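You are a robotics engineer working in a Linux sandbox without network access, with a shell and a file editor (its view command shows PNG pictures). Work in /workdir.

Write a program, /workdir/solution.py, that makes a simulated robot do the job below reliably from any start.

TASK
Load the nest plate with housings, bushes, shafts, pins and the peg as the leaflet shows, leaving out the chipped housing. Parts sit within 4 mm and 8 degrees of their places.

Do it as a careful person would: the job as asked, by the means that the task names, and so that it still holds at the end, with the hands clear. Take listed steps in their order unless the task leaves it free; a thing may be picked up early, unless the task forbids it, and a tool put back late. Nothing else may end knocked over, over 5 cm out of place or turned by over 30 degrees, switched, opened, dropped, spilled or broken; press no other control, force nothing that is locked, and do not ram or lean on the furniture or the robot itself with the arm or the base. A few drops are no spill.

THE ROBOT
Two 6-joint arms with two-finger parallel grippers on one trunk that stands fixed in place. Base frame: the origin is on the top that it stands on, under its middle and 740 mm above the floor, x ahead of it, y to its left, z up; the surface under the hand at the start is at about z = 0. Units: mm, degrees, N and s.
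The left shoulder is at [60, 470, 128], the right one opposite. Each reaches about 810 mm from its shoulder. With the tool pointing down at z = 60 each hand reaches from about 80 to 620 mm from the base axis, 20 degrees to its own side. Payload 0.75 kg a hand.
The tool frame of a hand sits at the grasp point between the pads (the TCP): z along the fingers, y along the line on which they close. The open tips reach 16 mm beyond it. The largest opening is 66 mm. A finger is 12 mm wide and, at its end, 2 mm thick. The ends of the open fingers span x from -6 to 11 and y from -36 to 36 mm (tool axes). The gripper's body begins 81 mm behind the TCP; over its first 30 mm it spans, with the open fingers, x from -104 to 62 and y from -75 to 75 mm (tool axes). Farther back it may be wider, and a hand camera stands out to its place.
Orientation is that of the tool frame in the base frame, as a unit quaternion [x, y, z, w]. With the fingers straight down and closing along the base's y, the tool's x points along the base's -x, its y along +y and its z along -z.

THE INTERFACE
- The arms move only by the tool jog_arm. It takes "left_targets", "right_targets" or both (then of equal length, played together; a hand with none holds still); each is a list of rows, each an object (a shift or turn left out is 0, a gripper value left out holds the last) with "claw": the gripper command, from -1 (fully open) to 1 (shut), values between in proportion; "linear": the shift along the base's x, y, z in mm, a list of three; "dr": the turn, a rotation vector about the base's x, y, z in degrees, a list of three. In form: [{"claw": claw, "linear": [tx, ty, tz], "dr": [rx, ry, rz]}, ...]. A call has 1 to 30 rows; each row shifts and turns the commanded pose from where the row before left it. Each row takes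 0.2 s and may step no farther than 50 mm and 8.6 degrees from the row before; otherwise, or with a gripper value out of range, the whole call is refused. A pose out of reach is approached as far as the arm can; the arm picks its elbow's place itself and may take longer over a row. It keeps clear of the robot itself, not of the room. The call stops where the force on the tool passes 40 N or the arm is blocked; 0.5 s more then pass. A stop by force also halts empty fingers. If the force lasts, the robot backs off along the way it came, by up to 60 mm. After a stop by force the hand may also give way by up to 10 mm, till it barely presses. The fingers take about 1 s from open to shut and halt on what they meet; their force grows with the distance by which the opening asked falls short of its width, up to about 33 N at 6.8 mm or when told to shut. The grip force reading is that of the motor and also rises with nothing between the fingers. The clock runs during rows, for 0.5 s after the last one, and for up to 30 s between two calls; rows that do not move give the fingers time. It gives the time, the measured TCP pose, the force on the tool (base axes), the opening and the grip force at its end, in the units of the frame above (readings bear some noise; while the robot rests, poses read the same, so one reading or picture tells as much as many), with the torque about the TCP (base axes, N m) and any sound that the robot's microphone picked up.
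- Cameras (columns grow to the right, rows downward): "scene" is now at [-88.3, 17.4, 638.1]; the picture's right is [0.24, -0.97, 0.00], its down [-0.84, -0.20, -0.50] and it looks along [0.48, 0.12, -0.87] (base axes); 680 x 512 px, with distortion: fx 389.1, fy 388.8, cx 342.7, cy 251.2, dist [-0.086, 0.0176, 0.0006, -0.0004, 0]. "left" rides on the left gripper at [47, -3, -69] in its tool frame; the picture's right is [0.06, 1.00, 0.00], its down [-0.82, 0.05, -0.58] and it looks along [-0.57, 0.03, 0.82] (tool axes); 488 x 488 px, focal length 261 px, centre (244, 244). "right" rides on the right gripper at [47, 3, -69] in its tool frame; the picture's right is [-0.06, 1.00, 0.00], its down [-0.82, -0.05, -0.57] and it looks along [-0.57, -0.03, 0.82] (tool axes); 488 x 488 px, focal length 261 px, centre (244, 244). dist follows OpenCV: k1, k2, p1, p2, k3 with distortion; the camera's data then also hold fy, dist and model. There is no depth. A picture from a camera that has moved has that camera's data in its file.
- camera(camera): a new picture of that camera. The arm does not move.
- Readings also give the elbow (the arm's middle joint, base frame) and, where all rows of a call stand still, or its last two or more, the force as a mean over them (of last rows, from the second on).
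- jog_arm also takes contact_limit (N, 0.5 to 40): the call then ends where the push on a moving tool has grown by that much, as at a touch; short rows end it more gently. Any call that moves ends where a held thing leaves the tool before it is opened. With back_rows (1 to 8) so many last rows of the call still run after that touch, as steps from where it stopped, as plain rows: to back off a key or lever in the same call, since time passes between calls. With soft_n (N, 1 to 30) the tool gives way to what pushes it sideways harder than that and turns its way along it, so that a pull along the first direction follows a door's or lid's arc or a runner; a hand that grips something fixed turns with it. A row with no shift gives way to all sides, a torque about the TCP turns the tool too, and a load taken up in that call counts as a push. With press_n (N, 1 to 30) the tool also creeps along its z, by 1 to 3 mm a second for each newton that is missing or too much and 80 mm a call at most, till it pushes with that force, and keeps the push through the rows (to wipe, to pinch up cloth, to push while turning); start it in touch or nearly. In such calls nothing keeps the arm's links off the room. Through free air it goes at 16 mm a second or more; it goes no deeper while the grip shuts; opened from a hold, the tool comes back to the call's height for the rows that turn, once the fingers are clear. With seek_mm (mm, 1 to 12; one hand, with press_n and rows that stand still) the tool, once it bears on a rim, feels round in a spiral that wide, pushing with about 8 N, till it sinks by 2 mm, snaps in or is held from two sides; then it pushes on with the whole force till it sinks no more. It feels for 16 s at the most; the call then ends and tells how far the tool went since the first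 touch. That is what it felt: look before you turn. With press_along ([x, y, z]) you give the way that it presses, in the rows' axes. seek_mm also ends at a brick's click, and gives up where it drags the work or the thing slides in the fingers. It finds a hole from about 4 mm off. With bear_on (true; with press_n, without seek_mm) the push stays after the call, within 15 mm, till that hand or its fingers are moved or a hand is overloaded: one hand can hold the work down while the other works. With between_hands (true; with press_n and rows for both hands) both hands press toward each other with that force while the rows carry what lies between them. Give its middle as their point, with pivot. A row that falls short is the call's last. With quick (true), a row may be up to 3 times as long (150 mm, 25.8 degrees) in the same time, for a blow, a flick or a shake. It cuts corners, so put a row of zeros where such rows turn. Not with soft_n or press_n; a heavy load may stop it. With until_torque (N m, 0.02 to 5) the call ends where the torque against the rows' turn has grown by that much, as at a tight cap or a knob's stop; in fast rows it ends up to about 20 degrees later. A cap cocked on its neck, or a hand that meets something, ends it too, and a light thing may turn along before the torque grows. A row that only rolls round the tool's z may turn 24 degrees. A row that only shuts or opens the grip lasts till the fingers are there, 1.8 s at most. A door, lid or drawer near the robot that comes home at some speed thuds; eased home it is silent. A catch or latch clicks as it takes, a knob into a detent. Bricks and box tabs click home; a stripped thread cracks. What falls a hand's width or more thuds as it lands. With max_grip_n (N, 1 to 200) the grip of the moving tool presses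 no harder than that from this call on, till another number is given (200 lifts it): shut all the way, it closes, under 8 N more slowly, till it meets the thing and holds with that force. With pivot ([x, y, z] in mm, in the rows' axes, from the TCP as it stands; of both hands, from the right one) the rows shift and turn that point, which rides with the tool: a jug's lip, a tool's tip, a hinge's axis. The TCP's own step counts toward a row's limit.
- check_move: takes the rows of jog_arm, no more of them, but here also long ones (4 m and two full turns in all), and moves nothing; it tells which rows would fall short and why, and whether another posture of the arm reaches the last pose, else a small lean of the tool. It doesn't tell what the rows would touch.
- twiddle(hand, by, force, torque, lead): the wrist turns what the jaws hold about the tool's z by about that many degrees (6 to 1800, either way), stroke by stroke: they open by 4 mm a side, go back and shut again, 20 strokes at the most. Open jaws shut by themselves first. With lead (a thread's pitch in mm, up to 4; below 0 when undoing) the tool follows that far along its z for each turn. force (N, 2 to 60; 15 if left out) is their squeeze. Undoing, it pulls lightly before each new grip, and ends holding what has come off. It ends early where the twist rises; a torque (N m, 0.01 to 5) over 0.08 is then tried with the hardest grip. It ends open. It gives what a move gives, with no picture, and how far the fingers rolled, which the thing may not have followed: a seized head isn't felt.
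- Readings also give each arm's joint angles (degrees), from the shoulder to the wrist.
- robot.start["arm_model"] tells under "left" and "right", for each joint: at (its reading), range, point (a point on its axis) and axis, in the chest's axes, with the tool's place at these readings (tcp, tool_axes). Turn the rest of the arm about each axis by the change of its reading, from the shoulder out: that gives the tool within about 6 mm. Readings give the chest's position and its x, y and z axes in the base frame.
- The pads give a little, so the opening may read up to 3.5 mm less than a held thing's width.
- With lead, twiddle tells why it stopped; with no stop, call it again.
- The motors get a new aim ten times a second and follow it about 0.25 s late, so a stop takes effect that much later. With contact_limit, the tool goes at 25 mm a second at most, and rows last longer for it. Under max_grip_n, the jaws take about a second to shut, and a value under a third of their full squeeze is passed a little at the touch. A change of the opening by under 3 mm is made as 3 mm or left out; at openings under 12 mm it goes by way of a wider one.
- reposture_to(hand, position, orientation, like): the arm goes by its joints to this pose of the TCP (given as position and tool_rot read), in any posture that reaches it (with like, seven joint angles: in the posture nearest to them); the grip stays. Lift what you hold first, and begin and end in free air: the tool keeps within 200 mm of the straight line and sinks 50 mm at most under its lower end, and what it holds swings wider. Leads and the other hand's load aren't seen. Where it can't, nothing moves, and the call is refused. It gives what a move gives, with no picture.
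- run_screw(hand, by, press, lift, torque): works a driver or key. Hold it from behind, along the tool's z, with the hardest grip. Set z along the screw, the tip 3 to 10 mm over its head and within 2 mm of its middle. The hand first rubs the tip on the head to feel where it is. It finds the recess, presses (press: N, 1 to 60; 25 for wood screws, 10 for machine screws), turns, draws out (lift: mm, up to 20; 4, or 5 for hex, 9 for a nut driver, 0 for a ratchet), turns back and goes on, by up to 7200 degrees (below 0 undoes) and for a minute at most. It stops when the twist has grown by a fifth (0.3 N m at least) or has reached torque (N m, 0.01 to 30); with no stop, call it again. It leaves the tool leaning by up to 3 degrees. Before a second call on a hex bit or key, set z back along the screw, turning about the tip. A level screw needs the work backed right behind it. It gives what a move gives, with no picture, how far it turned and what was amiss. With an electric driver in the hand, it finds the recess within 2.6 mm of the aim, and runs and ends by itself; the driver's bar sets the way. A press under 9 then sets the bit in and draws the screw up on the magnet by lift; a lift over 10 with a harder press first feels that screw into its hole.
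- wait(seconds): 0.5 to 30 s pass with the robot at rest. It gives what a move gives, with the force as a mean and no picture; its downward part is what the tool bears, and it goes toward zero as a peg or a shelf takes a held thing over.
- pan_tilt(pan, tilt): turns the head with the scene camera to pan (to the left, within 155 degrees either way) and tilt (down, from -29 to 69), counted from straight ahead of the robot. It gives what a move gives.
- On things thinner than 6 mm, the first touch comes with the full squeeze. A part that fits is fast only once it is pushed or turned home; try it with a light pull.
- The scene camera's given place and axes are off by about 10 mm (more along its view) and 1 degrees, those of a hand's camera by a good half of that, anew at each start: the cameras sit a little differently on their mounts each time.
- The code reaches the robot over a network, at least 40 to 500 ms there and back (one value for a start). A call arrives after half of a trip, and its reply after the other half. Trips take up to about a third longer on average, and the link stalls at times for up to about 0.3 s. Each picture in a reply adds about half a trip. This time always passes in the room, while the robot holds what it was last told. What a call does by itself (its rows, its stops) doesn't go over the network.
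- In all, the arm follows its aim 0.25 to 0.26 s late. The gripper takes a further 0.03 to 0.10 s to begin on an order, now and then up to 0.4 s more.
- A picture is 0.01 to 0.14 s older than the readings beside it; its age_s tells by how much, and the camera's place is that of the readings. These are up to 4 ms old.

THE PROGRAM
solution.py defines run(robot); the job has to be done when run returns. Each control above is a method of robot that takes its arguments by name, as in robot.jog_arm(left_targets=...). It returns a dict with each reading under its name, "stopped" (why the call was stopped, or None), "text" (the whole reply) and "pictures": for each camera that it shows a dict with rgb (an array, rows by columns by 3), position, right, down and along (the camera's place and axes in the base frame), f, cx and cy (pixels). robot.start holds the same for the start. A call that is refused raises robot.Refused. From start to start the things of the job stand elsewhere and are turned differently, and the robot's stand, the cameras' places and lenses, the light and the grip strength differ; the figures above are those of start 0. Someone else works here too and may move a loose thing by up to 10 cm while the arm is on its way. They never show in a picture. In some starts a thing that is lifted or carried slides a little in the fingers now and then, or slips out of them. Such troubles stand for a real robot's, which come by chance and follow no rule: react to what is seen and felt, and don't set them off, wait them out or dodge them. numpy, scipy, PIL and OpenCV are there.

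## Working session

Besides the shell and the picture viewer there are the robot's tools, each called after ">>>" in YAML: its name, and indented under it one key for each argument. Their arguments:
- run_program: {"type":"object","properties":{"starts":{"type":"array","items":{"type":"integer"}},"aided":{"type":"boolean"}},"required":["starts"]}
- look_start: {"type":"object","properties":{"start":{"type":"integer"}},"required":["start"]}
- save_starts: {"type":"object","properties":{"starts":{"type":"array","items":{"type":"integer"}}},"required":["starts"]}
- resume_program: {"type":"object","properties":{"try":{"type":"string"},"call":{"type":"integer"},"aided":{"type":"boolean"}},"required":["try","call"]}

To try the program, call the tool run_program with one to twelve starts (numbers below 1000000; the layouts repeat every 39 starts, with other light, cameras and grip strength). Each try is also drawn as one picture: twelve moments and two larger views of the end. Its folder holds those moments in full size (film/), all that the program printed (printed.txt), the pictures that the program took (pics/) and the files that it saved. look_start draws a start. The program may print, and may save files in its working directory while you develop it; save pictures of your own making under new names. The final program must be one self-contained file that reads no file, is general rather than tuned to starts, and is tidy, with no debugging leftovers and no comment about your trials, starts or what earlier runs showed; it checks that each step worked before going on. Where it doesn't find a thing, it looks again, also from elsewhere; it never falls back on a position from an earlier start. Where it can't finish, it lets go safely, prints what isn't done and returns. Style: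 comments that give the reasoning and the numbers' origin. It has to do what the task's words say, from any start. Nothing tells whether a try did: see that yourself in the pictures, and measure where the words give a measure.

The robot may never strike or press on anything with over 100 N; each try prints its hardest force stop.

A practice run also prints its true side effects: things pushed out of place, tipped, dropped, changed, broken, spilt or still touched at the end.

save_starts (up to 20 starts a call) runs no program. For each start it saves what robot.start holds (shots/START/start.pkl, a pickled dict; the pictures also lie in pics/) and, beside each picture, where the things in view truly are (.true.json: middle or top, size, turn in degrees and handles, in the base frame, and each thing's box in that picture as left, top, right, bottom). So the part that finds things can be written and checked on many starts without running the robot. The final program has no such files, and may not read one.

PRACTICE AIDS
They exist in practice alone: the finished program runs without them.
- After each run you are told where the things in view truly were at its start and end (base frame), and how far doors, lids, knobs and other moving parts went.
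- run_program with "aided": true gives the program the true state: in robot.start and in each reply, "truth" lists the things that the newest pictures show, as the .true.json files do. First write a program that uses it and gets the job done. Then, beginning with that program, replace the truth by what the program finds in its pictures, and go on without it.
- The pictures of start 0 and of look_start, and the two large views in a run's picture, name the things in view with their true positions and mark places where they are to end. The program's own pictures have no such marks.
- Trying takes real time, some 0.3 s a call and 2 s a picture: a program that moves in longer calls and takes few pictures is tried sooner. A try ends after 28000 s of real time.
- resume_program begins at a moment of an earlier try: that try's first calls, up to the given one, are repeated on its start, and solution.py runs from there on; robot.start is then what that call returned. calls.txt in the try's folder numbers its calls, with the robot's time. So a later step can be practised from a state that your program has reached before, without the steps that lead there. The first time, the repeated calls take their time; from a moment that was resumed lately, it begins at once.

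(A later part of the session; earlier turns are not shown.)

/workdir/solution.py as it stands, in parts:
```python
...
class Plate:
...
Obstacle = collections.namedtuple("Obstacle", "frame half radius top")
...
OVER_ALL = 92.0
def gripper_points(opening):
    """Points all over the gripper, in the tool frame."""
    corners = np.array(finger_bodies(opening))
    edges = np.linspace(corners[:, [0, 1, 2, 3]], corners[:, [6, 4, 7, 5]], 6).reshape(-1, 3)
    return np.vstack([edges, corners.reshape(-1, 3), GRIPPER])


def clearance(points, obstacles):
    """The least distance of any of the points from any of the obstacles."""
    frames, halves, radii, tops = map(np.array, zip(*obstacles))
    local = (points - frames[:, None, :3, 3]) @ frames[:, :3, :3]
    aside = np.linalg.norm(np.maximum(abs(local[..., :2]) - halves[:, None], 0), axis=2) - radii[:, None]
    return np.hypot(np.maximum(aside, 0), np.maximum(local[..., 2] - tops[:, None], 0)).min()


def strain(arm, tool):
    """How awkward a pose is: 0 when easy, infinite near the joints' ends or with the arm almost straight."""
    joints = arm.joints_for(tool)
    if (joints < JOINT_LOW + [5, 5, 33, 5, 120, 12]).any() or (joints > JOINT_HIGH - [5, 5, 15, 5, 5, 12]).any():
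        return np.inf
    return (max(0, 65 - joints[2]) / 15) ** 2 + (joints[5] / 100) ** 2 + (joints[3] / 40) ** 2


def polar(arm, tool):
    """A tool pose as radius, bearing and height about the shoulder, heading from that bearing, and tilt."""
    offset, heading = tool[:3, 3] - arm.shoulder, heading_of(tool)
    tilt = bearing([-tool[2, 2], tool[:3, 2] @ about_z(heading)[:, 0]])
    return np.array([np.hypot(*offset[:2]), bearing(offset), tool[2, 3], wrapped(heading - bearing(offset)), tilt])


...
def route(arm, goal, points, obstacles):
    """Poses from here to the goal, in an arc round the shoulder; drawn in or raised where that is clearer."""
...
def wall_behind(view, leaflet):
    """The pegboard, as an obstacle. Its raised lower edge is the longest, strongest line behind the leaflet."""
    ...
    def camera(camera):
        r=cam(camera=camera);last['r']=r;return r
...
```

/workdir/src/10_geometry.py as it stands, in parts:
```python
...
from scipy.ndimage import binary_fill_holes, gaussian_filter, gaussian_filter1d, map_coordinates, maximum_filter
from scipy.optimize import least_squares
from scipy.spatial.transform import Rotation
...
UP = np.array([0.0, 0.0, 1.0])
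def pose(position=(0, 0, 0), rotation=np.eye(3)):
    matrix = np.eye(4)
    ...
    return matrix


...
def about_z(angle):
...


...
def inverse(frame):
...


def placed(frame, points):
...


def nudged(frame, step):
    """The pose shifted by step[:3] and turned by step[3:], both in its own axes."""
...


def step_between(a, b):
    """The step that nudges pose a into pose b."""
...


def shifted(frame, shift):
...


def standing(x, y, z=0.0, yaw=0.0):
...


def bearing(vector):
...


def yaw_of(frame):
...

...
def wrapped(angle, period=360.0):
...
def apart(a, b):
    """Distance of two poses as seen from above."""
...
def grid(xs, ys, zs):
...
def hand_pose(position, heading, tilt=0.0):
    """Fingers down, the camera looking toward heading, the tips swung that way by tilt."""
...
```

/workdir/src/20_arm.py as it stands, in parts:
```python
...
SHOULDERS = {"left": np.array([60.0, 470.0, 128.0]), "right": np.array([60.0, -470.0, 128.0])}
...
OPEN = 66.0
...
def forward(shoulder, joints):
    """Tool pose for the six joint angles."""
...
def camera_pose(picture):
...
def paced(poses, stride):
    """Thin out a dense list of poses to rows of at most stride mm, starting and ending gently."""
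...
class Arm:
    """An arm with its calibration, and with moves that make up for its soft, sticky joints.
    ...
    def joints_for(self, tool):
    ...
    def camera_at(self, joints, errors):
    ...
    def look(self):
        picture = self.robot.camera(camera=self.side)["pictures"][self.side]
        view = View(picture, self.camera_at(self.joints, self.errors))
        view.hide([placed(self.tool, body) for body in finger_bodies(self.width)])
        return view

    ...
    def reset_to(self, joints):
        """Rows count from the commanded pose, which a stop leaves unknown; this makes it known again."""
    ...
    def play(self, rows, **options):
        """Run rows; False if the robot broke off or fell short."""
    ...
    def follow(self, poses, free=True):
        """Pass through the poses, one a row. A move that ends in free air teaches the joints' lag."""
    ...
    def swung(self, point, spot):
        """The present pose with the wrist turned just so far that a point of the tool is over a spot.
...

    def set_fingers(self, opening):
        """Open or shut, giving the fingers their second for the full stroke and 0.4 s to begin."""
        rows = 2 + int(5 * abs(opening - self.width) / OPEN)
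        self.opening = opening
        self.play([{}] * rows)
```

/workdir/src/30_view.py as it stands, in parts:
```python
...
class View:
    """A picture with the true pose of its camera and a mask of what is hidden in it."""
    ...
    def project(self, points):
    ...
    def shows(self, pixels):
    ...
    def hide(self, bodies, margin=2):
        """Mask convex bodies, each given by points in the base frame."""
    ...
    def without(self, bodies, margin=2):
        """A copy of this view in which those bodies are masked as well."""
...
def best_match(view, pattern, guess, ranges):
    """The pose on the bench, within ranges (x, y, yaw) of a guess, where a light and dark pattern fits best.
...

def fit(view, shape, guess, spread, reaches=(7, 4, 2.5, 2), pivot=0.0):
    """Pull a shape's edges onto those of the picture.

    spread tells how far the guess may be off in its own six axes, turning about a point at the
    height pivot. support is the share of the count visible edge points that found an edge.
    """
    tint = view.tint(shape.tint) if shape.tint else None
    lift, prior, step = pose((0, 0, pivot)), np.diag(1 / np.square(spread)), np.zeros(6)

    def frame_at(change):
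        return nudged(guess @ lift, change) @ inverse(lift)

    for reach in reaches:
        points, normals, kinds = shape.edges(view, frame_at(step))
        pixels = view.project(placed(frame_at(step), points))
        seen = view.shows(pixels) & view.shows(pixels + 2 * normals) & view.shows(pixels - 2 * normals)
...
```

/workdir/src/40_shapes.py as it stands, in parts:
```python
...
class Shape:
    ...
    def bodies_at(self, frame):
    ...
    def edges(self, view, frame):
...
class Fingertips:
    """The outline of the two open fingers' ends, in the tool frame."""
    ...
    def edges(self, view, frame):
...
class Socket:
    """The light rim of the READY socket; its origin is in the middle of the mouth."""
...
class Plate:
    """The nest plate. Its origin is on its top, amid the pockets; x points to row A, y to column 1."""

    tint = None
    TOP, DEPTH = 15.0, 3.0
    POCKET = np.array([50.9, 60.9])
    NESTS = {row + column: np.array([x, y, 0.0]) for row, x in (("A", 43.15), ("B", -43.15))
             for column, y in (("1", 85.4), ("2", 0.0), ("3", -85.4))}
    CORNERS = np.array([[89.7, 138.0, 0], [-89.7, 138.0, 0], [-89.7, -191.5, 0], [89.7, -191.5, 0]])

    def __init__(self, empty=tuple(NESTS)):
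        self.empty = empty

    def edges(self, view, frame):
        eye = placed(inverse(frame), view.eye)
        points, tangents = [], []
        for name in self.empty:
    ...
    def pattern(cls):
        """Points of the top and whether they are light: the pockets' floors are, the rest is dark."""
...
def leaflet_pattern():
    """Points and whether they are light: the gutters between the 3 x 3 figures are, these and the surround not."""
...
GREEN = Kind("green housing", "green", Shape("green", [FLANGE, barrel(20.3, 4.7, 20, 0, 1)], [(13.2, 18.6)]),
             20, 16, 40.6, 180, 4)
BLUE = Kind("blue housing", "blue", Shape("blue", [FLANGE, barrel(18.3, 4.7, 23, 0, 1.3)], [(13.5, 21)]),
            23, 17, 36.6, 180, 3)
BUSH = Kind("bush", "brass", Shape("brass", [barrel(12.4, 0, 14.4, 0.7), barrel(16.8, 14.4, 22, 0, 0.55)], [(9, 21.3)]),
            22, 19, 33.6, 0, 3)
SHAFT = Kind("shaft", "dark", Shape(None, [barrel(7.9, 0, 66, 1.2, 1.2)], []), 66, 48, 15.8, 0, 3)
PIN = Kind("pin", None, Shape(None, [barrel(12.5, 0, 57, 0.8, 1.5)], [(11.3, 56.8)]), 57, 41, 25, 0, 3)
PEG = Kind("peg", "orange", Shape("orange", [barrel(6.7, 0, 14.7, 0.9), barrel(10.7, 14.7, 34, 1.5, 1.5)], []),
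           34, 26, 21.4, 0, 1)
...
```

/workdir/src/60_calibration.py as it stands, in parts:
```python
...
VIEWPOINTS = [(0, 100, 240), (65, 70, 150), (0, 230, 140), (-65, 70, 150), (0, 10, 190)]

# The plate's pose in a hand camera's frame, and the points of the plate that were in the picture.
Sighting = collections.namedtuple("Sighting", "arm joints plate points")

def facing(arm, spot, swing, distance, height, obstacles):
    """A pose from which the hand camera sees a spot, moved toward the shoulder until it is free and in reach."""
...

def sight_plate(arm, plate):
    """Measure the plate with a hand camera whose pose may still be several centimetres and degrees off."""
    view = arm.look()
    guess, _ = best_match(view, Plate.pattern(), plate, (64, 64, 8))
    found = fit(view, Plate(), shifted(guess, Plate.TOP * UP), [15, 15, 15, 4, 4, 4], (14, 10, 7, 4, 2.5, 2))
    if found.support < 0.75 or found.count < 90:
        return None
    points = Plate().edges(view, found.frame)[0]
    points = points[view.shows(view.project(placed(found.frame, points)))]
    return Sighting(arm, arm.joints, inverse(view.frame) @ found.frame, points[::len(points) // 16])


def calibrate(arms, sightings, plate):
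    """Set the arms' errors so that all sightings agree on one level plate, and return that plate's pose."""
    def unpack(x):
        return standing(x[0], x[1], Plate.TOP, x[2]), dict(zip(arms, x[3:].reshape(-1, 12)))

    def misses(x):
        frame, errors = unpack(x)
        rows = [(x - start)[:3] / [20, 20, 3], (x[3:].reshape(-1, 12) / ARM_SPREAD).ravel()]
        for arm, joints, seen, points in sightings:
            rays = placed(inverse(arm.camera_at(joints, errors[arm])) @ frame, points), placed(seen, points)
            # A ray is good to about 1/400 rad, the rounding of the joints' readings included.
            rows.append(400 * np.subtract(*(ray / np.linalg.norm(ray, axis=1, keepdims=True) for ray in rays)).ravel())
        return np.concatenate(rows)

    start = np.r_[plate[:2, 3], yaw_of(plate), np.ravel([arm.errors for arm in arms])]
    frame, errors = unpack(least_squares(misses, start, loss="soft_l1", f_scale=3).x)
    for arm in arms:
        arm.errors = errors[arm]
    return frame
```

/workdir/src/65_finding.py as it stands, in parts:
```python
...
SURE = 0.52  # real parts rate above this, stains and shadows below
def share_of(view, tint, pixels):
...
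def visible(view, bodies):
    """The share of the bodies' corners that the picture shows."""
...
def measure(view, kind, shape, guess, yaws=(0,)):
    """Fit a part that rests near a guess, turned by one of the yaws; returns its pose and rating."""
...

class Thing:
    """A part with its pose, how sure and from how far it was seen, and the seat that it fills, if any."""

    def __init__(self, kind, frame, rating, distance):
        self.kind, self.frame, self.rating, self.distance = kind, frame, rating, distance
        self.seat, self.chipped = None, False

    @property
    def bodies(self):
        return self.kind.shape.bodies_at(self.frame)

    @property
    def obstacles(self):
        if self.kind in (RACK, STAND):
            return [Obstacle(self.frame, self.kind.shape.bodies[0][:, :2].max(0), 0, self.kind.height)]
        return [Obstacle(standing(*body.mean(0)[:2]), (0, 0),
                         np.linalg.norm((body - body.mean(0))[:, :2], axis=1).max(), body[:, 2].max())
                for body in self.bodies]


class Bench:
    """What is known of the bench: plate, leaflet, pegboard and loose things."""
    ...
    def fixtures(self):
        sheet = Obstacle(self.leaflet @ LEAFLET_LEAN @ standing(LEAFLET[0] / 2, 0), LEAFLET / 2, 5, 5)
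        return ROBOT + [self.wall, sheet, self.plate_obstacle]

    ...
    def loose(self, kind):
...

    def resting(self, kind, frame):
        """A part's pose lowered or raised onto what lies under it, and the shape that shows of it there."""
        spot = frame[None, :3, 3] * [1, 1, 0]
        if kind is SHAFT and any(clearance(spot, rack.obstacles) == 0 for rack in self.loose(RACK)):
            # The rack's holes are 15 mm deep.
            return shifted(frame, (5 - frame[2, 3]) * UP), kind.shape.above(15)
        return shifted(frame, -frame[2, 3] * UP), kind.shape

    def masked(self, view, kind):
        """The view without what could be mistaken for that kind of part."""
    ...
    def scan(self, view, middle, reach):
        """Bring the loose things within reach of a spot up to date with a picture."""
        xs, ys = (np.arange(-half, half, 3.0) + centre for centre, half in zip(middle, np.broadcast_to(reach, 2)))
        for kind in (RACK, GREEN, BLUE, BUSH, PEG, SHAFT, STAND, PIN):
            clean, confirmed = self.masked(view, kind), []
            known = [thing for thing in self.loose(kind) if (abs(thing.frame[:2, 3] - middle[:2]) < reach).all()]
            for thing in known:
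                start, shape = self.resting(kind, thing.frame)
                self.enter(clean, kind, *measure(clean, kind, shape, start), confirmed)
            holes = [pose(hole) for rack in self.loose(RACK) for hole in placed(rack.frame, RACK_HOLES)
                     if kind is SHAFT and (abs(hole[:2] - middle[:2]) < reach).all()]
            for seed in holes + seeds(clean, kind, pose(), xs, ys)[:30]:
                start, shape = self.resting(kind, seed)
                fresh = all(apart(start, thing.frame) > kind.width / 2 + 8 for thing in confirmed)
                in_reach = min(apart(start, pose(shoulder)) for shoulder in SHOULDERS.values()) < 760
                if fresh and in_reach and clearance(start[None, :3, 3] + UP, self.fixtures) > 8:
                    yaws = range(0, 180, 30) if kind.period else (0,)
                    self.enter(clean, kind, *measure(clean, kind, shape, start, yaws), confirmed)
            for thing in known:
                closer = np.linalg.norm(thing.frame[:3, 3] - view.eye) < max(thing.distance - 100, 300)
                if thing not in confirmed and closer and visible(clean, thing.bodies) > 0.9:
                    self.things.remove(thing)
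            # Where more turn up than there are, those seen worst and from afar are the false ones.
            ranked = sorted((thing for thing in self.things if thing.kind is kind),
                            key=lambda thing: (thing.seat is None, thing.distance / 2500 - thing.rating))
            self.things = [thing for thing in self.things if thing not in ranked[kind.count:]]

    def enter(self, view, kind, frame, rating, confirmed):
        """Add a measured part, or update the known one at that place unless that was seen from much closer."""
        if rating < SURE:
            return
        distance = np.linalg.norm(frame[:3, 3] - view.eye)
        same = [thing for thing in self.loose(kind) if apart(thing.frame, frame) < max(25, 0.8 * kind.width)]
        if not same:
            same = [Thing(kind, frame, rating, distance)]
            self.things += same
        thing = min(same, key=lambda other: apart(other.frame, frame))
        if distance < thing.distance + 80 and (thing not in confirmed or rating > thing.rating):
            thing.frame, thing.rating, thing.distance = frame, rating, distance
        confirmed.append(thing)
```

```bash
cd /workdir
cat > build.py <<'E'
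import sys,glob
parts=sorted(glob.glob('/workdir/src/*.py'))+sys.argv[1:]
text=''.join(open(p).read() for p in parts).rstrip()+'\n'
if not sys.argv[1:]: text=''.join(l for l in text.splitlines(True) if not l.rstrip().endswith('#D'))
open('/workdir/solution.py','w').write(text)
E
python3 - <<'E'
s=open('/workdir/src/30_view.py').read()
s=s.replace("reaches=(7, 4, 2.5, 2), pivot=0.0):","reaches=(7, 4, 2.5, 2), pivot=pose()):")
s=s.replace('''    spread tells how far the guess may be off in its own six axes, turning about a point at the
    height pivot. support is the share of the count visible edge points that found an edge.''','''    spread tells how far the guess may be off along and about the axes of pivot, a pose in the
    shape's frame. support is the share of the count visible edge points that found an edge.''')
s=s.replace("    lift, prior, step = pose((0, 0, pivot)), np.diag(1 / np.square(spread)), np.zeros(6)","    prior, step = np.diag(1 / np.square(spread)), np.zeros(6)")
s=s.replace("nudged(guess @ lift, change) @ inverse(lift)","nudged(guess @ pivot, change) @ inverse(pivot)")
open('/workdir/src/30_view.py','w').write(s)

s=open('/workdir/src/20_arm.py').read()
a=s.index("    def set_fingers")
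s=s[:a]+'''    def set_fingers(self, opening):
        """A row that only moves the fingers lasts till they are there; the second lets the grip build up."""
        self.opening = opening
        self.play([{}, {}])


'''
s=s.replace("        view.hide([placed(self.tool, body)","        view.hide([placed(self.tool, body)")
open('/workdir/src/20_arm.py','w').write(s)

s=open('/workdir/src/40_shapes.py').read()
s=s.replace('''    CORNERS = np''','''    SOCKET = np.array([43.5, -158.2, 13.3])
    CORNERS = np''')
open('/workdir/src/40_shapes.py','w').write(s)

s=open('/workdir/src/60_calibration.py').read()
s=s.replace('''# The plate's pose in a hand camera's frame, and the points of the plate that were in the picture.
Sighting = collections.namedtuple("Sighting", "arm joints plate points")''','''# The pose, in a hand camera's frame, of the plate or of the hand's own fingertips, with points seen on it.
Sighting = collections.namedtuple("Sighting", "arm joints of_plate seen points")''')
a=s.index("def sight_plate");b=s.index("def calibrate")
s=s[:a]+'''def sighting_of(arm, view, shape, found):
    if found.support < 0.75 or found.count < 50:
        return []
    points = shape.edges(view, found.frame)[0]
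    points = points[view.shows(view.project(placed(found.frame, points)))]
    return [Sighting(arm, arm.joints, isinstance(shape, Plate), inverse(view.frame) @ found.frame,
                     points[::len(points) // 16])]


def sight_plate(arm, view, plate):
    """Measure the plate with a hand camera whose pose may still be several centimetres and degrees off."""
    guess, _ = best_match(view, Plate.pattern(), plate, (64, 64, 8))
    found = fit(view, Plate(), shifted(guess, Plate.TOP * UP), [15, 15, 15, 4, 4, 4], (14, 10, 7, 4, 2.5, 2))
    return sighting_of(arm, view, Plate(), found)


def sight_fingertips(arm, view):
    """The plate fixes the camera's mount to about 2 mm; the fingertips in its picture do the rest."""
    view.hidden[:] = 0
    found = fit(view, Fingertips(), arm.tool, [2, 2, 2, 0.3, 0.3, 0.3], (10, 6, 3, 2))
    return sighting_of(arm, view, Fingertips(), found)


'''+s[b:]
s=s.replace('''        for arm, joints, seen, points in sightings:
            rays = placed(inverse(arm.camera_at(joints, errors[arm])) @ frame, points), placed(seen, points)''','''        for arm, joints, of_plate, seen, points in sightings:
            thing = frame if of_plate else forward(arm.shoulder, joints + errors[arm][:6])
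            rays = placed(inverse(arm.camera_at(joints, errors[arm])) @ thing, points), placed(seen, points)''')
open('/workdir/src/60_calibration.py','w').write(s)

s=open('/workdir/src/65_finding.py').read()
s=s.replace("        self.seat, self.chipped = None, False","        self.seat = None\n        self.whole = None if kind is GREEN else True  # None: not yet inspected")
s=s.replace("LEAFLET / 2, 5, 5)","LEAFLET / 2, 10, 10)")
a=s.index("            clean, confirmed = ");b=s.index("            holes = [")
s=s[:a]+'''            clean, confirmed = self.masked(view, kind), []
            for thing in self.loose(kind):
                if (abs(thing.frame[:2, 3] - middle[:2]) < reach).all():
                    start, shape = self.resting(kind, thing.frame)
                    frame, sureness = measure(clean, kind, shape, start)
                    self.enter(clean, kind, frame, sureness, confirmed)
                    close = np.linalg.norm(frame[:3, 3] - view.eye) < max(thing.distance - 100, 300)
                    thing.rating *= not (sureness < 0.35 and close and visible(clean, thing.bodies) > 0.9)
'''+s[b:]
a=s.index("            for thing in known:\n                closer");b=s.index("            # Where more turn up")
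s=s[:a]+s[b:]
s=s.replace("if thing not in ranked[kind.count:]]","if thing.rating > 0 and thing not in ranked[kind.count:]]")
s=s.replace('''    def enter(self, view, kind, frame, rating, confirmed):
        """Add a measured part, or update the known one at that place unless that was seen from much closer."""
        if rating < SURE:''','''    def enter(self, view, kind, frame, rating, confirmed):
        """Add a measured part, or update the known one at that place unless that was seen much better."""
        if rating < SURE:''')
s=s.replace("        if distance < thing.distance + 80 and (thing not in confirmed or rating > thing.rating):","        if distance < thing.distance + 80 and rating > thing.rating - 0.3 * (thing not in confirmed):")
s=s.replace('''class Thing:''','''def flange_corners(view, frame):
    """For each corner of a green housing: is it there? None where the boss or something else hides it.

    The chip takes all beyond 25 mm from the middle, so the points lie 30 to 32 mm out, round the screw hole.
    """
    view = view.without([placed(frame, GREEN.shape.bodies[1])])
    patch = np.array([[26.5, 16.5, 4.7], [25.8, 18.5, 4.7], [24.5, 20.2, 4.7], [22.5, 21.3, 4.7], [24, 19, 4.7]])
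    corners = []
    for signs in ([1, 1, 1], [1, -1, 1], [-1, -1, 1], [-1, 1, 1]):
        pixels = view.project(placed(frame, patch * signs))
        share = share_of(view, "green", pixels)
        corners.append(None if view.shows(pixels).sum() < 3 or 0.3 < share < 0.55 else share > 0.5)
    return corners


class Thing:''')
open('/workdir/src/65_finding.py','w').write(s)
E
cat > src/70_planning.py <<'E'
# ---------------------------------------------------------------- planning

# The leaflet's steps in their order: which kind of part, into what, and in which nests.
GREEN_NESTS, BLUE_NESTS = ("A1", "A3", "B2"), ("A2", "B1", "B3")
STEPS = [(GREEN, None, GREEN_NESTS), (BLUE, None, BLUE_NESTS), (BUSH, GREEN, GREEN_NESTS),
         (SHAFT, BUSH, GREEN_NESTS), (PIN, BLUE, BLUE_NESTS), (PEG, None, ("READY",))]
# Above the plate's top: where a seated part's foot is, and the mouth of the hole that it stands in.
# Housings, shafts and pins stand on the pockets' floor; bushes and peg hang by flange and head.
LEVELS = {GREEN: (-3.0, 0.0), BLUE: (-3.0, 0.0), BUSH: (2.6, 17.0), SHAFT: (-3.0, 24.6), PIN: (-3.0, 20.0),
          PEG: (-1.4, 13.3)}

PAD = np.array([4.3, 0.0, 8.0])  # the middle of the pads' ends, in the tool frame
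SPINS = np.arange(0, 360, 15)
TILTS = (0, 15, 30)  # tilting the fingers outward adds up to 100 mm of reach
GAP = 14.0  # how much wider than a part the fingers come down

# Where a part is to go: a nest (None for a spot on the bench), its pose there, the height of the
# hole's mouth, and the part that has the hole.
Seat = collections.namedtuple("Seat", "nest frame mouth host")
Plan = collections.namedtuple("Plan", "cost arm pick place")


def seat_on(plate, kind, nest, host):
    spot = placed(plate, Plate.NESTS.get(nest, Plate.SOCKET)) if host is None else host.frame[:3, 3]
    top = plate[2, 3] if host is None else host.frame[2, 3] - LEVELS[host.kind][0]
    foot, mouth = LEVELS[kind]
    return Seat(nest, standing(*spot[:2], top + foot, yaw_of(plate) + 90), top + mouth, host)


def grasp(kind, spin, tilt):
    """The tool's pose in a part's frame. Tilted tips reach a little lower, so they take hold higher."""
    return hand_pose((kind.grip + abs(tilt) / 20) * UP, spin, tilt) @ pose(-PAD)


def above(tool, lowest):
    """The pose raised until a point now at the height lowest clears everything."""
    return shifted(tool, max(0.0, OVER_ALL - lowest) * UP)


def stances(arm, kind, frame, obstacles):
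    """For each tilt and spin, the cost of holding a part that is at this pose."""
    costs, points = np.full((len(TILTS), len(SPINS)), np.inf), gripper_points(kind.width + GAP)
    if apart(frame, pose(arm.shoulder)) > 760:
        return costs
    for (i, tilt), (j, spin) in itertools.product(enumerate(TILTS), enumerate(SPINS)):
        tool = frame @ grasp(kind, spin, tilt)
        cost = max(strain(arm, tool), strain(arm, above(tool, frame[2, 3]))) + (tilt / 18) ** 2
        room = clearance(placed(tool, points), obstacles) if cost < np.inf else 0
        if room > 3:
            costs[i, j] = cost + (max(0, 18 - room) / 5) ** 2
    return costs


def best_pair(arm, kind, start, picks, goal, places, period):
    """The cheapest grasp that suits both ends. A round part may be set down with any spin."""
    matching = (SPINS[:, None] - SPINS) % (period or 1) == 0
    costs = np.where(matching, picks[:, :, None] + places[:, None, :], np.inf)
    i, j, k = np.unravel_index(costs.argmin(), costs.shape)
    return Plan(costs[i, j, k], arm, start @ grasp(kind, SPINS[j], TILTS[i]), goal @ grasp(kind, SPINS[k], TILTS[i]))


def plan_move(bench, arm, thing, seat):
    picks = stances(arm, thing.kind, thing.frame, bench.obstacles(thing))
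    places = stances(arm, thing.kind, seat.frame, bench.obstacles(thing, *bench.in_nest(seat.nest)))
    return best_pair(arm, thing.kind, thing.frame, picks, seat.frame, places, seat.nest and thing.kind.period)


def free_spots(bench, thing, middle):
    """Seats on the bare bench round a spot, the nearest and roomiest first."""
    obstacles = bench.obstacles(thing)
    spots = grid(np.arange(-200, 201, 20), np.arange(-200, 201, 20), [0]) + np.r_[middle[:2], 0]
    spots = spots[(abs(spots[:, :2] - [330, 0]) < [270, 480]).all(1)]
    rooms = np.array([clearance(spot[None], obstacles) for spot in spots])
    order = np.argsort(np.linalg.norm(spots[:, :2] - middle[:2], axis=1) - 4 * np.minimum(rooms, 70))
    return [Seat(None, pose(spots[i]), 0.0, None) for i in order if rooms[i] > thing.kind.width / 2 + 25][:10]


def next_move(bench, arms, things, seats):
    """Share the parts out among the seats; returns the easiest move of that as (arm, part, seat), or None.

    Where no arm reaches both ends, the first puts the part on the bench between the shoulders for the second.
    """
    kind, costs, ways = things[0].kind, np.full((len(things), len(seats)), 1e6), {}
    picks = {(arm, i): stances(arm, kind, thing.frame, bench.obstacles(thing))
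             for arm in arms for i, thing in enumerate(things)}
    places = {(arm, j): stances(arm, kind, seat.frame, bench.obstacles(*things, *bench.in_nest(seat.nest)))
              for arm in arms for j, seat in enumerate(seats)}
    for (giver, i), (taker, j) in itertools.product(picks, places):
        if giver is taker:
            cost = best_pair(giver, kind, pose(), picks[giver, i], pose(), places[taker, j], kind.period).cost
        else:
            cost = picks[giver, i].min() + places[taker, j].min() + 12
        if cost + 2 * things[i].setbacks < costs[i, j]:
            costs[i, j], ways[i, j] = cost + 2 * things[i].setbacks, (giver, taker)
    for i, j in sorted(zip(*linear_sum_assignment(costs)), key=costs.__getitem__):
        if (i, j) not in ways:
            break
        giver, taker = ways[i, j]
        if giver is taker:
            return giver, things[i], seats[j]
        options = []
        for spot in free_spots(bench, things[i], (190, 0)):
            stand_in = Thing(kind, spot.frame, 1.0, 0.0)
            cost = plan_move(bench, giver, things[i], spot).cost + plan_move(bench, taker, stand_in, seats[j]).cost
            options.append((cost, spot))
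        cost, spot = min(options, key=lambda option: option[0], default=(np.inf, None))
        if cost < np.inf:
            return giver, things[i], spot
    return None


E
sed -i 's/from scipy.optimize import least_squares/from scipy.optimize import least_squares, linear_sum_assignment/' src/10_geometry.py
python3 - <<'E'
s=open('/workdir/src/65_finding.py').read()
s=s.replace("        self.seat = None\n","        self.seat, self.setbacks = None, 0\n")
s=s.replace('''    def resting(self''','''    def in_nest(self, nest):
        return [thing for thing in self.things if nest and thing.seat == nest]

    def resting(self''')
open('/workdir/src/65_finding.py','w').write(s)
s=open('/workdir/src/40_shapes.py').read()
open('/workdir/src/40_shapes.py','w').write(s)
E
cat > src/80_job.py <<'E'
# ---------------------------------------------------------------- the job


class Setback(Exception):
    """Something went otherwise than planned; the job looks again and plans anew."""


def aligned(tool, held, frame, period):
    """The tool pose, with the least turn from this one, that brings the held part upright to that pose."""
    part = tool @ held
    righting = Rotation.align_vectors([UP], [part[:3, 2]])[0].as_matrix()
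    rotation = about_z(wrapped(yaw_of(frame) - bearing(righting @ part[:3, 0]), period) if period else 0) @ righting
    return pose(frame[:3, 3] - rotation @ part[:3, 3], rotation) @ tool


class Job:
    def __init__(self, robot):
        self.robot, self.arms = robot, [Arm(robot, side) for side in SHOULDERS]
        self.bench, self.working, self.head_error = None, None, pose()

    # ---- getting about

    @staticmethod
    def parking(arm):
        """Beside the shoulder and so high that the arm hides nothing of the bench from the head."""
        side = np.sign(arm.shoulder[1])
        return hand_pose([270, 520 * side, 320], 15 * side)

    def travel(self, arm, goal, load=np.empty((0, 3))):
        """Go high over the bench, with the points of a load in the tool frame. One arm works at a time."""
        if self.working is not arm:
            self.park()
            self.working = arm
        points = np.vstack([gripper_points(max(arm.opening, arm.width)), load])
        lowest = placed(arm.tool, points)[:, 2].min()
        if lowest < OVER_ALL - 8:
            arm.move(above(arm.tool, lowest))
        if not arm.command_known:
            arm.reset_to(arm.command)
        if not arm.follow(paced(route(arm, goal, points, self.bench.obstacles()), 35)) and arm.stopped:
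            raise Setback(f"the {arm.side} arm was stopped on its way: {arm.stopped}")

    def park(self):
        if self.working:
            self.travel(self.working, self.parking(self.working))
            self.working = None

    # ---- looking

    def head_view(self, pan):
        self.robot.pan_tilt(pan=pan, tilt=58)
        picture = self.robot.camera(camera="scene")["pictures"]["scene"]
        return View(picture, camera_pose(picture) @ self.head_error)

    def correct_head(self, view, plate):
        """The plate's known pose corrects that of the head camera, which is some 10 mm and a degree off."""
        seen = fit(view, Plate(), shifted(best_match(view, Plate.pattern(), plate, (32, 32, 0))[0], Plate.TOP * UP),
                   [10, 10, 10, 0.5, 0.5, 2], (4, 2.5, 2, 2)).frame
        change = inverse(view.frame) @ plate @ inverse(seen) @ view.frame
        view.frame, self.head_error = view.frame @ change, self.head_error @ change

    def find_fixtures(self, view, plate):
        leaflet, score = best_match(view, leaflet_pattern(), plate @ standing(220, 0), (144, 304, 24))
        trace("leaflet", leaflet[:2, 3], yaw_of(leaflet), score)  #D
        return Bench(plate, leaflet, wall_behind(view, leaflet)) if score > 0.5 else None

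    def set_up(self):
        """Find plate and leaflet, calibrate both arms on the plate, and survey the bench."""
        for arm in self.arms:
            arm.reset_to(arm.joints_for(self.parking(arm)))
        for pan in (0, 25, -25):
            overview = self.head_view(pan)
            plate, score = best_match(overview, Plate.pattern(), standing(320, 0), (176, 448, 32))
            if score > 0.7:
                plate = shifted(plate, Plate.TOP * UP)
                self.correct_head(overview, plate)
                self.bench = self.find_fixtures(overview, plate)
            if self.bench:
                break
        else:
            raise Setback("the plate or the leaflet is not in sight")
        sightings, views = [], []
        unknown_parts = [Obstacle(pose(), (2000, 2000), 0, SHAFT.height + 5)]
        for arm in self.arms:
            for viewpoint in VIEWPOINTS:
                tool = facing(arm, plate[:3, 3], *viewpoint, self.bench.obstacles() + unknown_parts)
                if tool is not None and sum(s.arm is arm for s in sightings) < 5:
                    self.travel(arm, tool)
                    views.append((arm, arm.joints, arm.look()))
                    sightings += sight_plate(arm, views[-1][2], plate)
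                    plate = calibrate(self.arms, sightings, plate)
            if sum(s.arm is arm for s in sightings) < 3:
                raise Setback(f"the {arm.side} hand's camera does not make out the plate")
            self.park()
            sightings += sight_fingertips(arm, arm.look())
        plate = calibrate(self.arms, sightings, plate)
        trace("calibrated", plate[:2, 3], yaw_of(plate), [(s.arm.side[0], int(s.of_plate)) for s in sightings])  #D
        self.correct_head(overview, plate)
        self.bench = self.find_fixtures(overview, plate) or self.bench
        self.bench.plate = plate
        self.survey_from_head()
        for arm, joints, view in views:
            view.frame = arm.camera_at(joints, arm.errors)
            self.bench.scan(view, plate[:2, 3], 300)

    def survey_from_head(self):
        self.park()
        for pan, y, reach in ((0, 0, 480), (40, 400, 380), (-40, -400, 380)):
            self.bench.scan(self.head_view(pan), np.array([360, y]), np.array([420, reach]))

    def look_at(self, arm, spot, swing=0, distance=60, height=190, reach=200):
        """Look at a spot with a hand camera and take in what is there; None if that is out of reach."""
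        tool = facing(arm, np.r_[spot[:2], 0], swing, distance, height, self.bench.obstacles())
        if tool is None:
            return None
        arm.opening = OPEN
        self.travel(arm, tool)
        view = arm.look()
        self.bench.scan(view, spot[:2], reach)
        return view

    def candidates(self, kind):
        return [thing for thing in self.bench.loose(kind) if thing.whole is not False]

    def search(self, kind, count):
        """Look again until that many parts of the kind are known: from the head, then all over with the hands."""
        self.survey_from_head()
        # Housings tend to lie on the left and the other parts on the right; each hand searches its own side.
        for swing, arm in itertools.product((0, 60), self.arms[::1 if kind.period else -1]):
            for x, y in ((330, 250), (520, 130), (560, 400), (400, 600), (150, 640), (130, 230), (200, 20)):
                if len(self.candidates(kind)) >= count:
                    return
                self.look_at(arm, np.array([x, y * np.sign(arm.shoulder[1])]), swing)

    def inspect(self, arm, thing, view):
        """Tell whether a green housing is whole, from more sides if its boss hides a corner."""
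        seen = set()
        for swing in (70, -70, 0, None):
            if view is not None and thing in self.bench.things:
                corners = flange_corners(view, thing.frame)
                trace("corners", corners)  #D
                places = placed(thing.frame, [[24, 19, 0], [24, -19, 0], [-24, -19, 0], [-24, 19, 0]])
                # Corners are told apart by where they point, as the fit may turn the housing half round.
                if not seen:
                    first = thing.frame
                seen |= {tuple(placed(inverse(first), place)[:2] > 0) for place, there in zip(places, corners) if there}
                if False in corners or len(seen) == 4:
                    thing.whole = False not in corners
                    return
            if swing is not None:
                view = self.look_at(arm, thing.frame[:3, 3], swing, 30, 120, 100)
        others = [other.whole for other in self.bench.things if other.kind is GREEN]
        if False not in others:
            raise Setback("a green housing could not be seen all round")
        thing.whole = True  # only one is chipped

    # ---- picking

    def descend(self, arm, point, spot, tolerance):
        """Lower a point of the tool to a spot, then trim with the wrist until it is within tolerance sideways."""
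        for trim in range(4):
            miss = spot - placed(arm.tool, point)
            if trim and np.hypot(*miss[:2]) < tolerance:
                break
            arm.move(shifted(arm.swung(point, spot), min(miss[2], 0) * UP), 10)
        trace("  descend", trim, spot - placed(arm.tool, point))  #D

    def approach(self, arm, thing, seat):
        """Hover over a part, make sure of it and of its neighbours, and return the plan for it."""
        plan = plan_move(self.bench, arm, thing, seat)
        arm.opening = OPEN
        self.travel(arm, above(plan.pick, plan.pick[2, 3] - 18))
        view, expected = arm.look(), thing.frame
        self.bench.scan(view, expected[:2, 3], 130)
        if thing in self.bench.things and thing.whole is None:
            self.inspect(arm, thing, view)
        if thing not in self.bench.things:
            raise Setback(f"a {thing.kind.name} is not where it was")
        plan = plan_move(self.bench, arm, thing, seat)
        if not thing.whole or plan.cost == np.inf:
            raise Setback("a chipped housing stays where it is" if not thing.whole else "no room for the fingers")
        hover = above(plan.pick, plan.pick[2, 3] - 18)
        change = step_between(arm.tool, hover)
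        if np.linalg.norm(change[:3]) > 15 or np.linalg.norm(change[3:]) > 8:
            self.travel(arm, hover)
        return plan

    def pick(self, arm, thing, plan):
        """Take the part and lift it; returns its pose in the tool frame."""
        kind = thing.kind
        rise = kind.height - kind.grip + 16  # puts the tips 8 mm over the part
        arm.opening = kind.width + GAP
        arm.move(shifted(plan.pick, rise * UP))
        start, shape = self.bench.resting(kind, thing.frame)
        frame, sureness = measure(self.bench.masked(arm.look(), kind), kind, shape, thing.frame)
        trace("  close look", frame[:3, 3] - thing.frame[:3, 3], sureness)  #D
        if sureness < 0.35 or apart(frame, thing.frame) > 8:
            self.bench.things.remove(thing)
            self.look_at(arm, thing.frame[:3, 3], distance=20, reach=150)
            raise Setback(f"a {kind.name} has gone from under the hand")
        thing.frame = frame
        pad = placed(frame, placed(inverse(start) @ plan.pick, PAD) * UP)
        self.descend(arm, PAD, pad + 6 * UP, 1.5)
        arm.move(shifted(arm.swung(PAD, pad), (pad - placed(arm.tool, PAD)) * UP), 6)
        # The fingers centre the part between them; along the other two axes it stays as it was.
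        held = inverse(arm.tool) @ frame
        held[1, 3] -= placed(held, kind.grip * UP)[1]
        trace("  grasp miss", placed(inverse(arm.tool), pad) - PAD)  #D
        arm.set_fingers(0)
        trace("  width", arm.width)  #D
        if abs(arm.width + 1.5 - kind.width) > 4:
            arm.set_fingers(kind.width + GAP)
            raise Setback(f"the fingers missed a {kind.name}")
        self.bench.things.remove(thing)
        # Straight up and slowly at first, as a shaft stands 15 mm deep in its rack.
        arm.move(shifted(arm.tool, 22 * UP), 8, free=False)
        return held

    # ---- placing

    def check_hold(self, arm, kind):
        if arm.width < kind.width - 6:
            raise Setback(f"a {kind.name} slipped out of the fingers")

    def sight_both(self, arm, kind, held, seat):
        """Measure the held part and its seat in one picture, so that the arm's errors cancel."""
        view, guess = arm.look(), arm.tool @ held
        # In the fingers a part can slide along x and z and swing about y, but hardly otherwise.
        found = max((fit(view, kind.shape, shifted(guess, -slide * UP), [1.5, 0.7, 3, 0.4, 4, 1.5], (10, 6, 3, 2, 2),
                         inverse(held) @ pose(PAD)) for slide in (0, 5, 10)), key=lambda one: one.support)
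        trace("  held", step_between(pose(PAD), inverse(arm.tool) @ found.frame @ inverse(held) @ pose(PAD)), found.support, found.count)  #D
        if found.support > 0.5:
            held = inverse(arm.tool) @ found.frame
        if seat.nest is None:
            return held, seat
        view = view.without(kind.shape.bodies_at(arm.tool @ held), 3)
        if seat.host:
            host = seat.host.kind
            found = fit(view, host.shape.above(LEVELS[host][1] - LEVELS[host][0]), seat.host.frame,
                        [2, 2, 1, 0.05, 0.05, 2 if host.period else 0.01])
            trace("  host", found.frame[:3, 3] - seat.host.frame[:3, 3], found.support, found.count)  #D
            if found.support > 0.5:
                seat.host.frame = found.frame
            return held, seat_on(self.bench.plate, kind, seat.nest, seat.host)
        plate = self.bench.plate
        view = view.without([body for thing in self.bench.things for body in thing.bodies])
        if kind is PEG:
            shape, centre = Socket(), pose(Plate.SOCKET)
        else:
            shape, centre = Plate([nest for nest in Plate.NESTS if not self.bench.in_nest(nest)]), pose()
        found = fit(view, shape, plate @ centre, [2, 2, 0.7, 0.1, 0.1, 0.3], (5, 3, 2, 2))
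        if found.support > 0.6:
            plate = found.frame @ inverse(centre)
        trace("  seat", seat_on(plate, kind, seat.nest, None).frame[:3, 3] - seat.frame[:3, 3], found.support, found.count)  #D
        return held, seat_on(plate, kind, seat.nest, None)

    def lower_into(self, arm, kind, held, seat):
        """Line the part up over the mouth and lower it; returns its pose in the tool frame and whether it went in."""
        for height in (30, 10):
            tool = aligned(arm.tool, held, seat.frame, seat.nest and kind.period)
            arm.move(shifted(tool, (seat.mouth + height - seat.frame[2, 3]) * UP))
            self.check_hold(arm, kind)
            if height == 30 or seat.nest:
                held, seat = self.sight_both(arm, kind, held, seat)
        foot, goal = held[:3, 3], seat.frame[:3, 3]
        self.descend(arm, foot, np.r_[goal[:2], seat.mouth + 3.5], 0.6 if seat.nest else 3)
        self.check_hold(arm, kind)
        # The fingertips reach 3 mm below a bush's flange, so a bush drops the last of the way.
        depth = goal[2] + (4 if kind is BUSH and seat.nest else -1)
        arm.move(shifted(arm.swung(foot, goal), (depth - placed(arm.tool, foot)[2]) * UP), 5, free=False)
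        short = placed(arm.tool, foot)[2] - depth
        trace("  inserted", placed(arm.tool, foot) - goal, "short", short)  #D
        return held, seat, short < max(4.5, (seat.mouth - depth) / 2)

    def place(self, arm, thing, held, seat, plan):
        kind = thing.kind
        load = np.vstack(kind.shape.bodies_at(held))
        tool = aligned(plan.place, held, seat.frame, seat.nest and kind.period)
        self.travel(arm, above(tool, seat.frame[2, 3]), load)
        self.check_hold(arm, kind)
        held, seat = self.sight_both(arm, kind, held, seat)
        for _ in range(4):
            held, seat, inside = self.lower_into(arm, kind, held, seat)
            if inside:
                break
        thing.frame = arm.tool @ held
        arm.set_fingers(kind.width + GAP)
        arm.move(shifted(arm.tool, 25 * UP), 10)
        arm.opening = OPEN
        arm.move(above(arm.tool, arm.tool[2, 3] - 18))
        self.confirm(arm.look(), thing, seat)

    def confirm(self, view, thing, seat):
        """See where a part has ended up, and note it as seated if it is."""
        kind = thing.kind
        guess = standing(*seat.frame[:3, 3], yaw_of(seat.frame if seat.nest else thing.frame))
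        shape = kind.shape.above(seat.mouth - seat.frame[2, 3])
        found = fit(view, shape, guess, [2, 2, 3, 1, 1, 3 if kind.period else 0.01], (8, 5, 3, 2, 2))
        miss = step_between(guess, found.frame)
        trace("  confirm", miss, found.support, found.count)  #D
        if found.support < 0.5:
            raise Setback(f"a {kind.name} is not where it was set down")
        thing.frame, thing.rating = standing(*found.frame[:2, 3], guess[2, 3], yaw_of(found.frame)), found.support
        thing.distance = np.linalg.norm(found.frame[:3, 3] - view.eye)
        self.bench.things.append(thing)
        if seat.nest:
            thing.seat = seat.nest

    # ---- the steps

    def open_seats(self, kind, host_kind, nests):
        seats = []
        for nest in nests:
            inside = {thing.kind: thing for thing in self.bench.in_nest(nest)}
            if kind not in inside and (host_kind is None or host_kind in inside):
                seats.append(seat_on(self.bench.plate, kind, nest, inside.get(host_kind)))
        return seats

    def do_step(self, kind, host_kind, nests):
        for _ in range(6 + 4 * len(nests)):
            seats = self.open_seats(kind, host_kind, nests)
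            if not seats:
                return
            try:
                if len(self.candidates(kind)) < len(seats):
                    self.search(kind, len(seats))
                things = self.candidates(kind)
                move = things and next_move(self.bench, self.arms, things, seats)
                if not move:
                    return
                arm, thing, seat = move
                trace(kind.name, arm.side, thing.frame[:2, 3], "->", seat.nest or seat.frame[:2, 3])  #D
                thing.setbacks += 1
                plan = self.approach(arm, thing, seat)
                trace("  plan", plan.cost, polar(arm, plan.pick), polar(arm, plan.place))  #D
                self.place(arm, thing, self.pick(arm, thing, plan), seat, plan)
                thing.setbacks = 0
            except Setback as setback:
                print(f"Looking again: {setback}.")


def run(robot):
    job = Job(robot)
    job.set_up()
    for step in STEPS:
        job.do_step(*step)
    job.park()


E
cat > w/rec.py <<'E'
import pickle, time, traceback
_N=[0];_LOG=[]
def trace(*a):
    print(f'[{_N[0]}]',*[np.array2string(np.asarray(x),precision=1,suppress_small=True) if isinstance(x,np.ndarray) else (f'{x:.2f}' if isinstance(x,float) else x) for x in a])
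class _Rec:
    def __init__(s,r): s.r=r;s.start=r.start;s.Refused=r.Refused
    def __getattr__(s,n):
        def call(**k):
            _N[0]+=1;r=getattr(s.r,n)(**k);d=dict(r)
            if d.get('pictures'): d['pictures']={c:dict(p,rgb=cv2.imencode('.png',p['rgb'])[1]) for c,p in d['pictures'].items()}
            _LOG.append((n,k,d))
            if r.get('stopped') or 'out of reach' in r['text'] or 'sound' in r['text']: print(f'[{_N[0]}] !!',n,r.get('stopped'),[l for l in r['text'].split('\n') if 'reach' in l or 'sound' in l])
            return r
        return call
_run=run
_look=Arm.look;_VIEWS=[]
def _l(self):
    v=_look(self);_VIEWS.append((_N[0],self.side,v.frame,self.tool,self.width));return v
Arm.look=_l
def run(robot):
    try: _run(_Rec(robot))
    except Exception: traceback.print_exc(file=__import__('sys').stdout)
    pickle.dump((dict(robot.start),_LOG,_VIEWS),open('rec.pkl','wb'))
E
cat >> w/dev.py <<'E'
def trace(*a): pass
E
python3 build.py w/rec.py && python3 -c "
exec(open('/workdir/w/dev.py').read())
print(len(open('/workdir/solution.py').readlines()))"
```

```text
1476
```

>>> run_program:
  starts: [3]

```text
start 3: the program ran to its end; ended at 1260 s after 726 calls; force stops 0; side effects: none; picture: runs/009_start3/film.png
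truly, at the start (base frame, mm): printed housing middle [469.0, 387.0, 10.0], turned -98.0 degrees; printed housing middle [231.0, 326.0, 12.0], turned 50.0 degrees; flanged bush middle [465.0, 44.0, 11.0], turned -46.0 degrees; steel shaft middle [294.0, -195.0, 38.0], turned -83.0 degrees; thick pin middle [163.0, 57.0, 29.0], turned -107.0 degrees; printed housing middle [471.0, 179.0, 10.0], turned 173.0 degrees; printed housing middle [124.0, 289.0, 12.0], turned -150.0 degrees; flanged bush middle [161.0, -348.0, 11.0], turned 133.0 degrees; steel shaft middle [301.0, -250.0, 38.0], turned -83.0 degrees; thick pin middle [449.0, -113.0, 29.0], turned -117.0 degrees; printed housing middle [85.0, 157.0, 10.0], turned 84.0 degrees; printed housing middle [352.0, 342.0, 12.0], turned 172.0 degrees; flanged bush middle [551.0, -302.0, 11.0], turned -73.0 degrees; steel shaft middle [308.0, -306.0, 38.0], turned -83.0 degrees; thick pin middle [218.0, -248.0, 29.0], turned 68.0 degrees; ready peg middle [132.0, -186.0, 17.0], turned -5.0 degrees
truly, at the end (base frame, mm): printed housing middle [369.0, 163.0, 24.0], turned -90.0 degrees; printed housing middle [368.0, 76.0, 26.0], turned 90.0 degrees; flanged bush middle [370.0, 163.0, 31.0], turned -41.0 degrees; steel shaft middle [370.0, 162.0, 47.0], turned -25.0 degrees; thick pin middle [283.0, 161.0, 43.0], turned -78.0 degrees; printed housing middle [369.0, -9.0, 24.0], turned 90.0 degrees; printed housing middle [283.0, 161.0, 26.0], turned -90.0 degrees; flanged bush middle [369.0, -8.0, 31.0], turned -92.0 degrees; steel shaft middle [297.0, -253.0, 38.0], turned -84.0 degrees; thick pin middle [368.0, 75.0, 43.0], turned -103.0 degrees; printed housing middle [281.0, 76.0, 24.0], turned 91.0 degrees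; printed housing middle [282.0, -7.0, 26.0], turned 90.0 degrees; flanged bush middle [489.0, 28.0, 15.0], turned -29.0 degrees; steel shaft middle [369.0, -8.0, 47.0], turned -56.0 degrees; thick pin middle [281.0, -8.0, 43.0], turned 83.0 degrees; ready peg middle [368.0, -82.0, 35.0], turned -34.0 degrees
ook [ 0.1 -1.   0.6] 0.44
[637]   descend 2 [ 0.1 -1.4  3.2]
[638]   grasp miss [0.7 1.5 0.3]
[639]   width 23.60
[643]   held [ 2.4 -0.3 -2.  -0.2 -3.   0.2] 0.93 81
[643]   host [0.3 0.1 1.7] 0.98 85
[645]   held [-0.1 -0.   0.2 -0.   0.1 -0.1] 0.93 81
[645]   host [-0.1  0.1  1.1] 0.91 93
[647]   held [ 0.1  0.1  0.  -0.   0.1 -0.1] 0.93 82
[647]   host [-0.   0.2 -0. ] 0.97 91
[651]   descend 3 [-0.7 -1.1  1.2]
[652]   inserted [-0.2 -0.1  3. ] short 3.96
[656]   confirm [ 1.3  2.7  6.3  0.1  0.2 -0. ] 0.70 97
[656] pin right [ 224.3 -245. ] -> B3
[659]   plan 0.68 [283.3  53.6  46.6  -8.6   0. ] [524.7  64.2  62.   -3.6   0. ]
[661]   close look [-0.8 -0.3  2.1] 0.81
[662]   descend 1 [1.3 0.5 0.8]
[663]   grasp miss [ 0.5 -0.8  0. ]
[664]   width 23.80
[668]   held [ 0.4 -0.1 -0.5 -0.1 -0.1  0. ] 0.87 87
[668]   host [-0.5 -2.4  1.9] 0.94 96
[670]   held [-0.  0.  0.  0.  0. -0.] 0.95 87
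[670]   host [-0.1 -0.   0.2] 0.95 100
[672]   held [-0.  -0.   0.1 -0.   0.   0. ] 0.92 87
[672]   host [ 0.1 -0.4  0.1] 0.97 94
[674]   descend 2 [-0.2 -0.5  1.2]
[675]   inserted [-0.9  0.2  0.1] short 1.14
[679]   confirm [-0.6  2.5  3.1 -0.1 -1.1 -0. ] 0.75 102
[679] pin right [ 453.3 -109.8] -> A2
[681]   plan 6.22 [535.   42.7  50.6   2.3  30. ] [633.5  60.6  64.    0.   30. ]
[683]   close look [-0.1 -0.1 -0. ] 0.87
[684]   descend 1 [-0.4  1.2 -0.8]
[685]   grasp miss [1.1 0.3 1.1]
[686]   width 23.80
[690]   held [ 0.2 -0.1 -0.7 -0.1  0.3  0.8] 0.98 101
[690]   host [ 0.5 -1.3  1.4] 0.92 106
[692]   held [ 0.  -0.  -0.1 -0.  -0.   0.1] 0.97 102
[692]   host [-0.9 -0.9  1.1] 0.86 113
[694]   held [ 0.  -0.  -0.   0.  -0.  -0.1] 0.91 102
[694]   host [-0.5 -0.7  0.7] 0.86 104
[696]   descend 2 [ 0.6 -0.   3.5]
[697]   inserted [-0.2  0.8  3.2] short 4.22
[701]   confirm [-1.6  1.6 -0.9  0.5  1.3  0. ] 0.83 132
[701] peg right [ 138.1 -184.7] -> READY
[703]   plan 0.06 [300.   74.8  36.    0.2  -0. ] [508.4  51.5  47.6  -5.9   0. ]
[705]   close look [-0.1  0.2 -0.9] 1.00
[706]   descend 1 [-0.9 -0.4 -0.8]
[707]   grasp miss [ 0.2 -0.4 -0.6]
[708]   width 20.40
[712]   held [ 0.1 -0.   0.7  0.3 -0.   0.1] 1.00 39
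[712]   seat [-0.1 -1.  -0.5] 0.81 80
[714]   held [ 0.  -0.   0.1  0.1 -0.2  0.1] 0.97 39
[714]   seat [ 0.1 -0.1  0.2] 0.82 62
[716]   held [ 0.1  0.1 -0.4  0.1  0.4  0. ] 1.00 39
[716]   seat [-0.1 -0.2  0.1] 0.81 42
[720]   descend 3 [0.8 0.5 4. ]
[721]   inserted [-1.  -0.3  4.8] short 5.79
[725]   confirm [-0.3  1.1  6.7 -0.2 -0.1  0. ] 1.00 49
```

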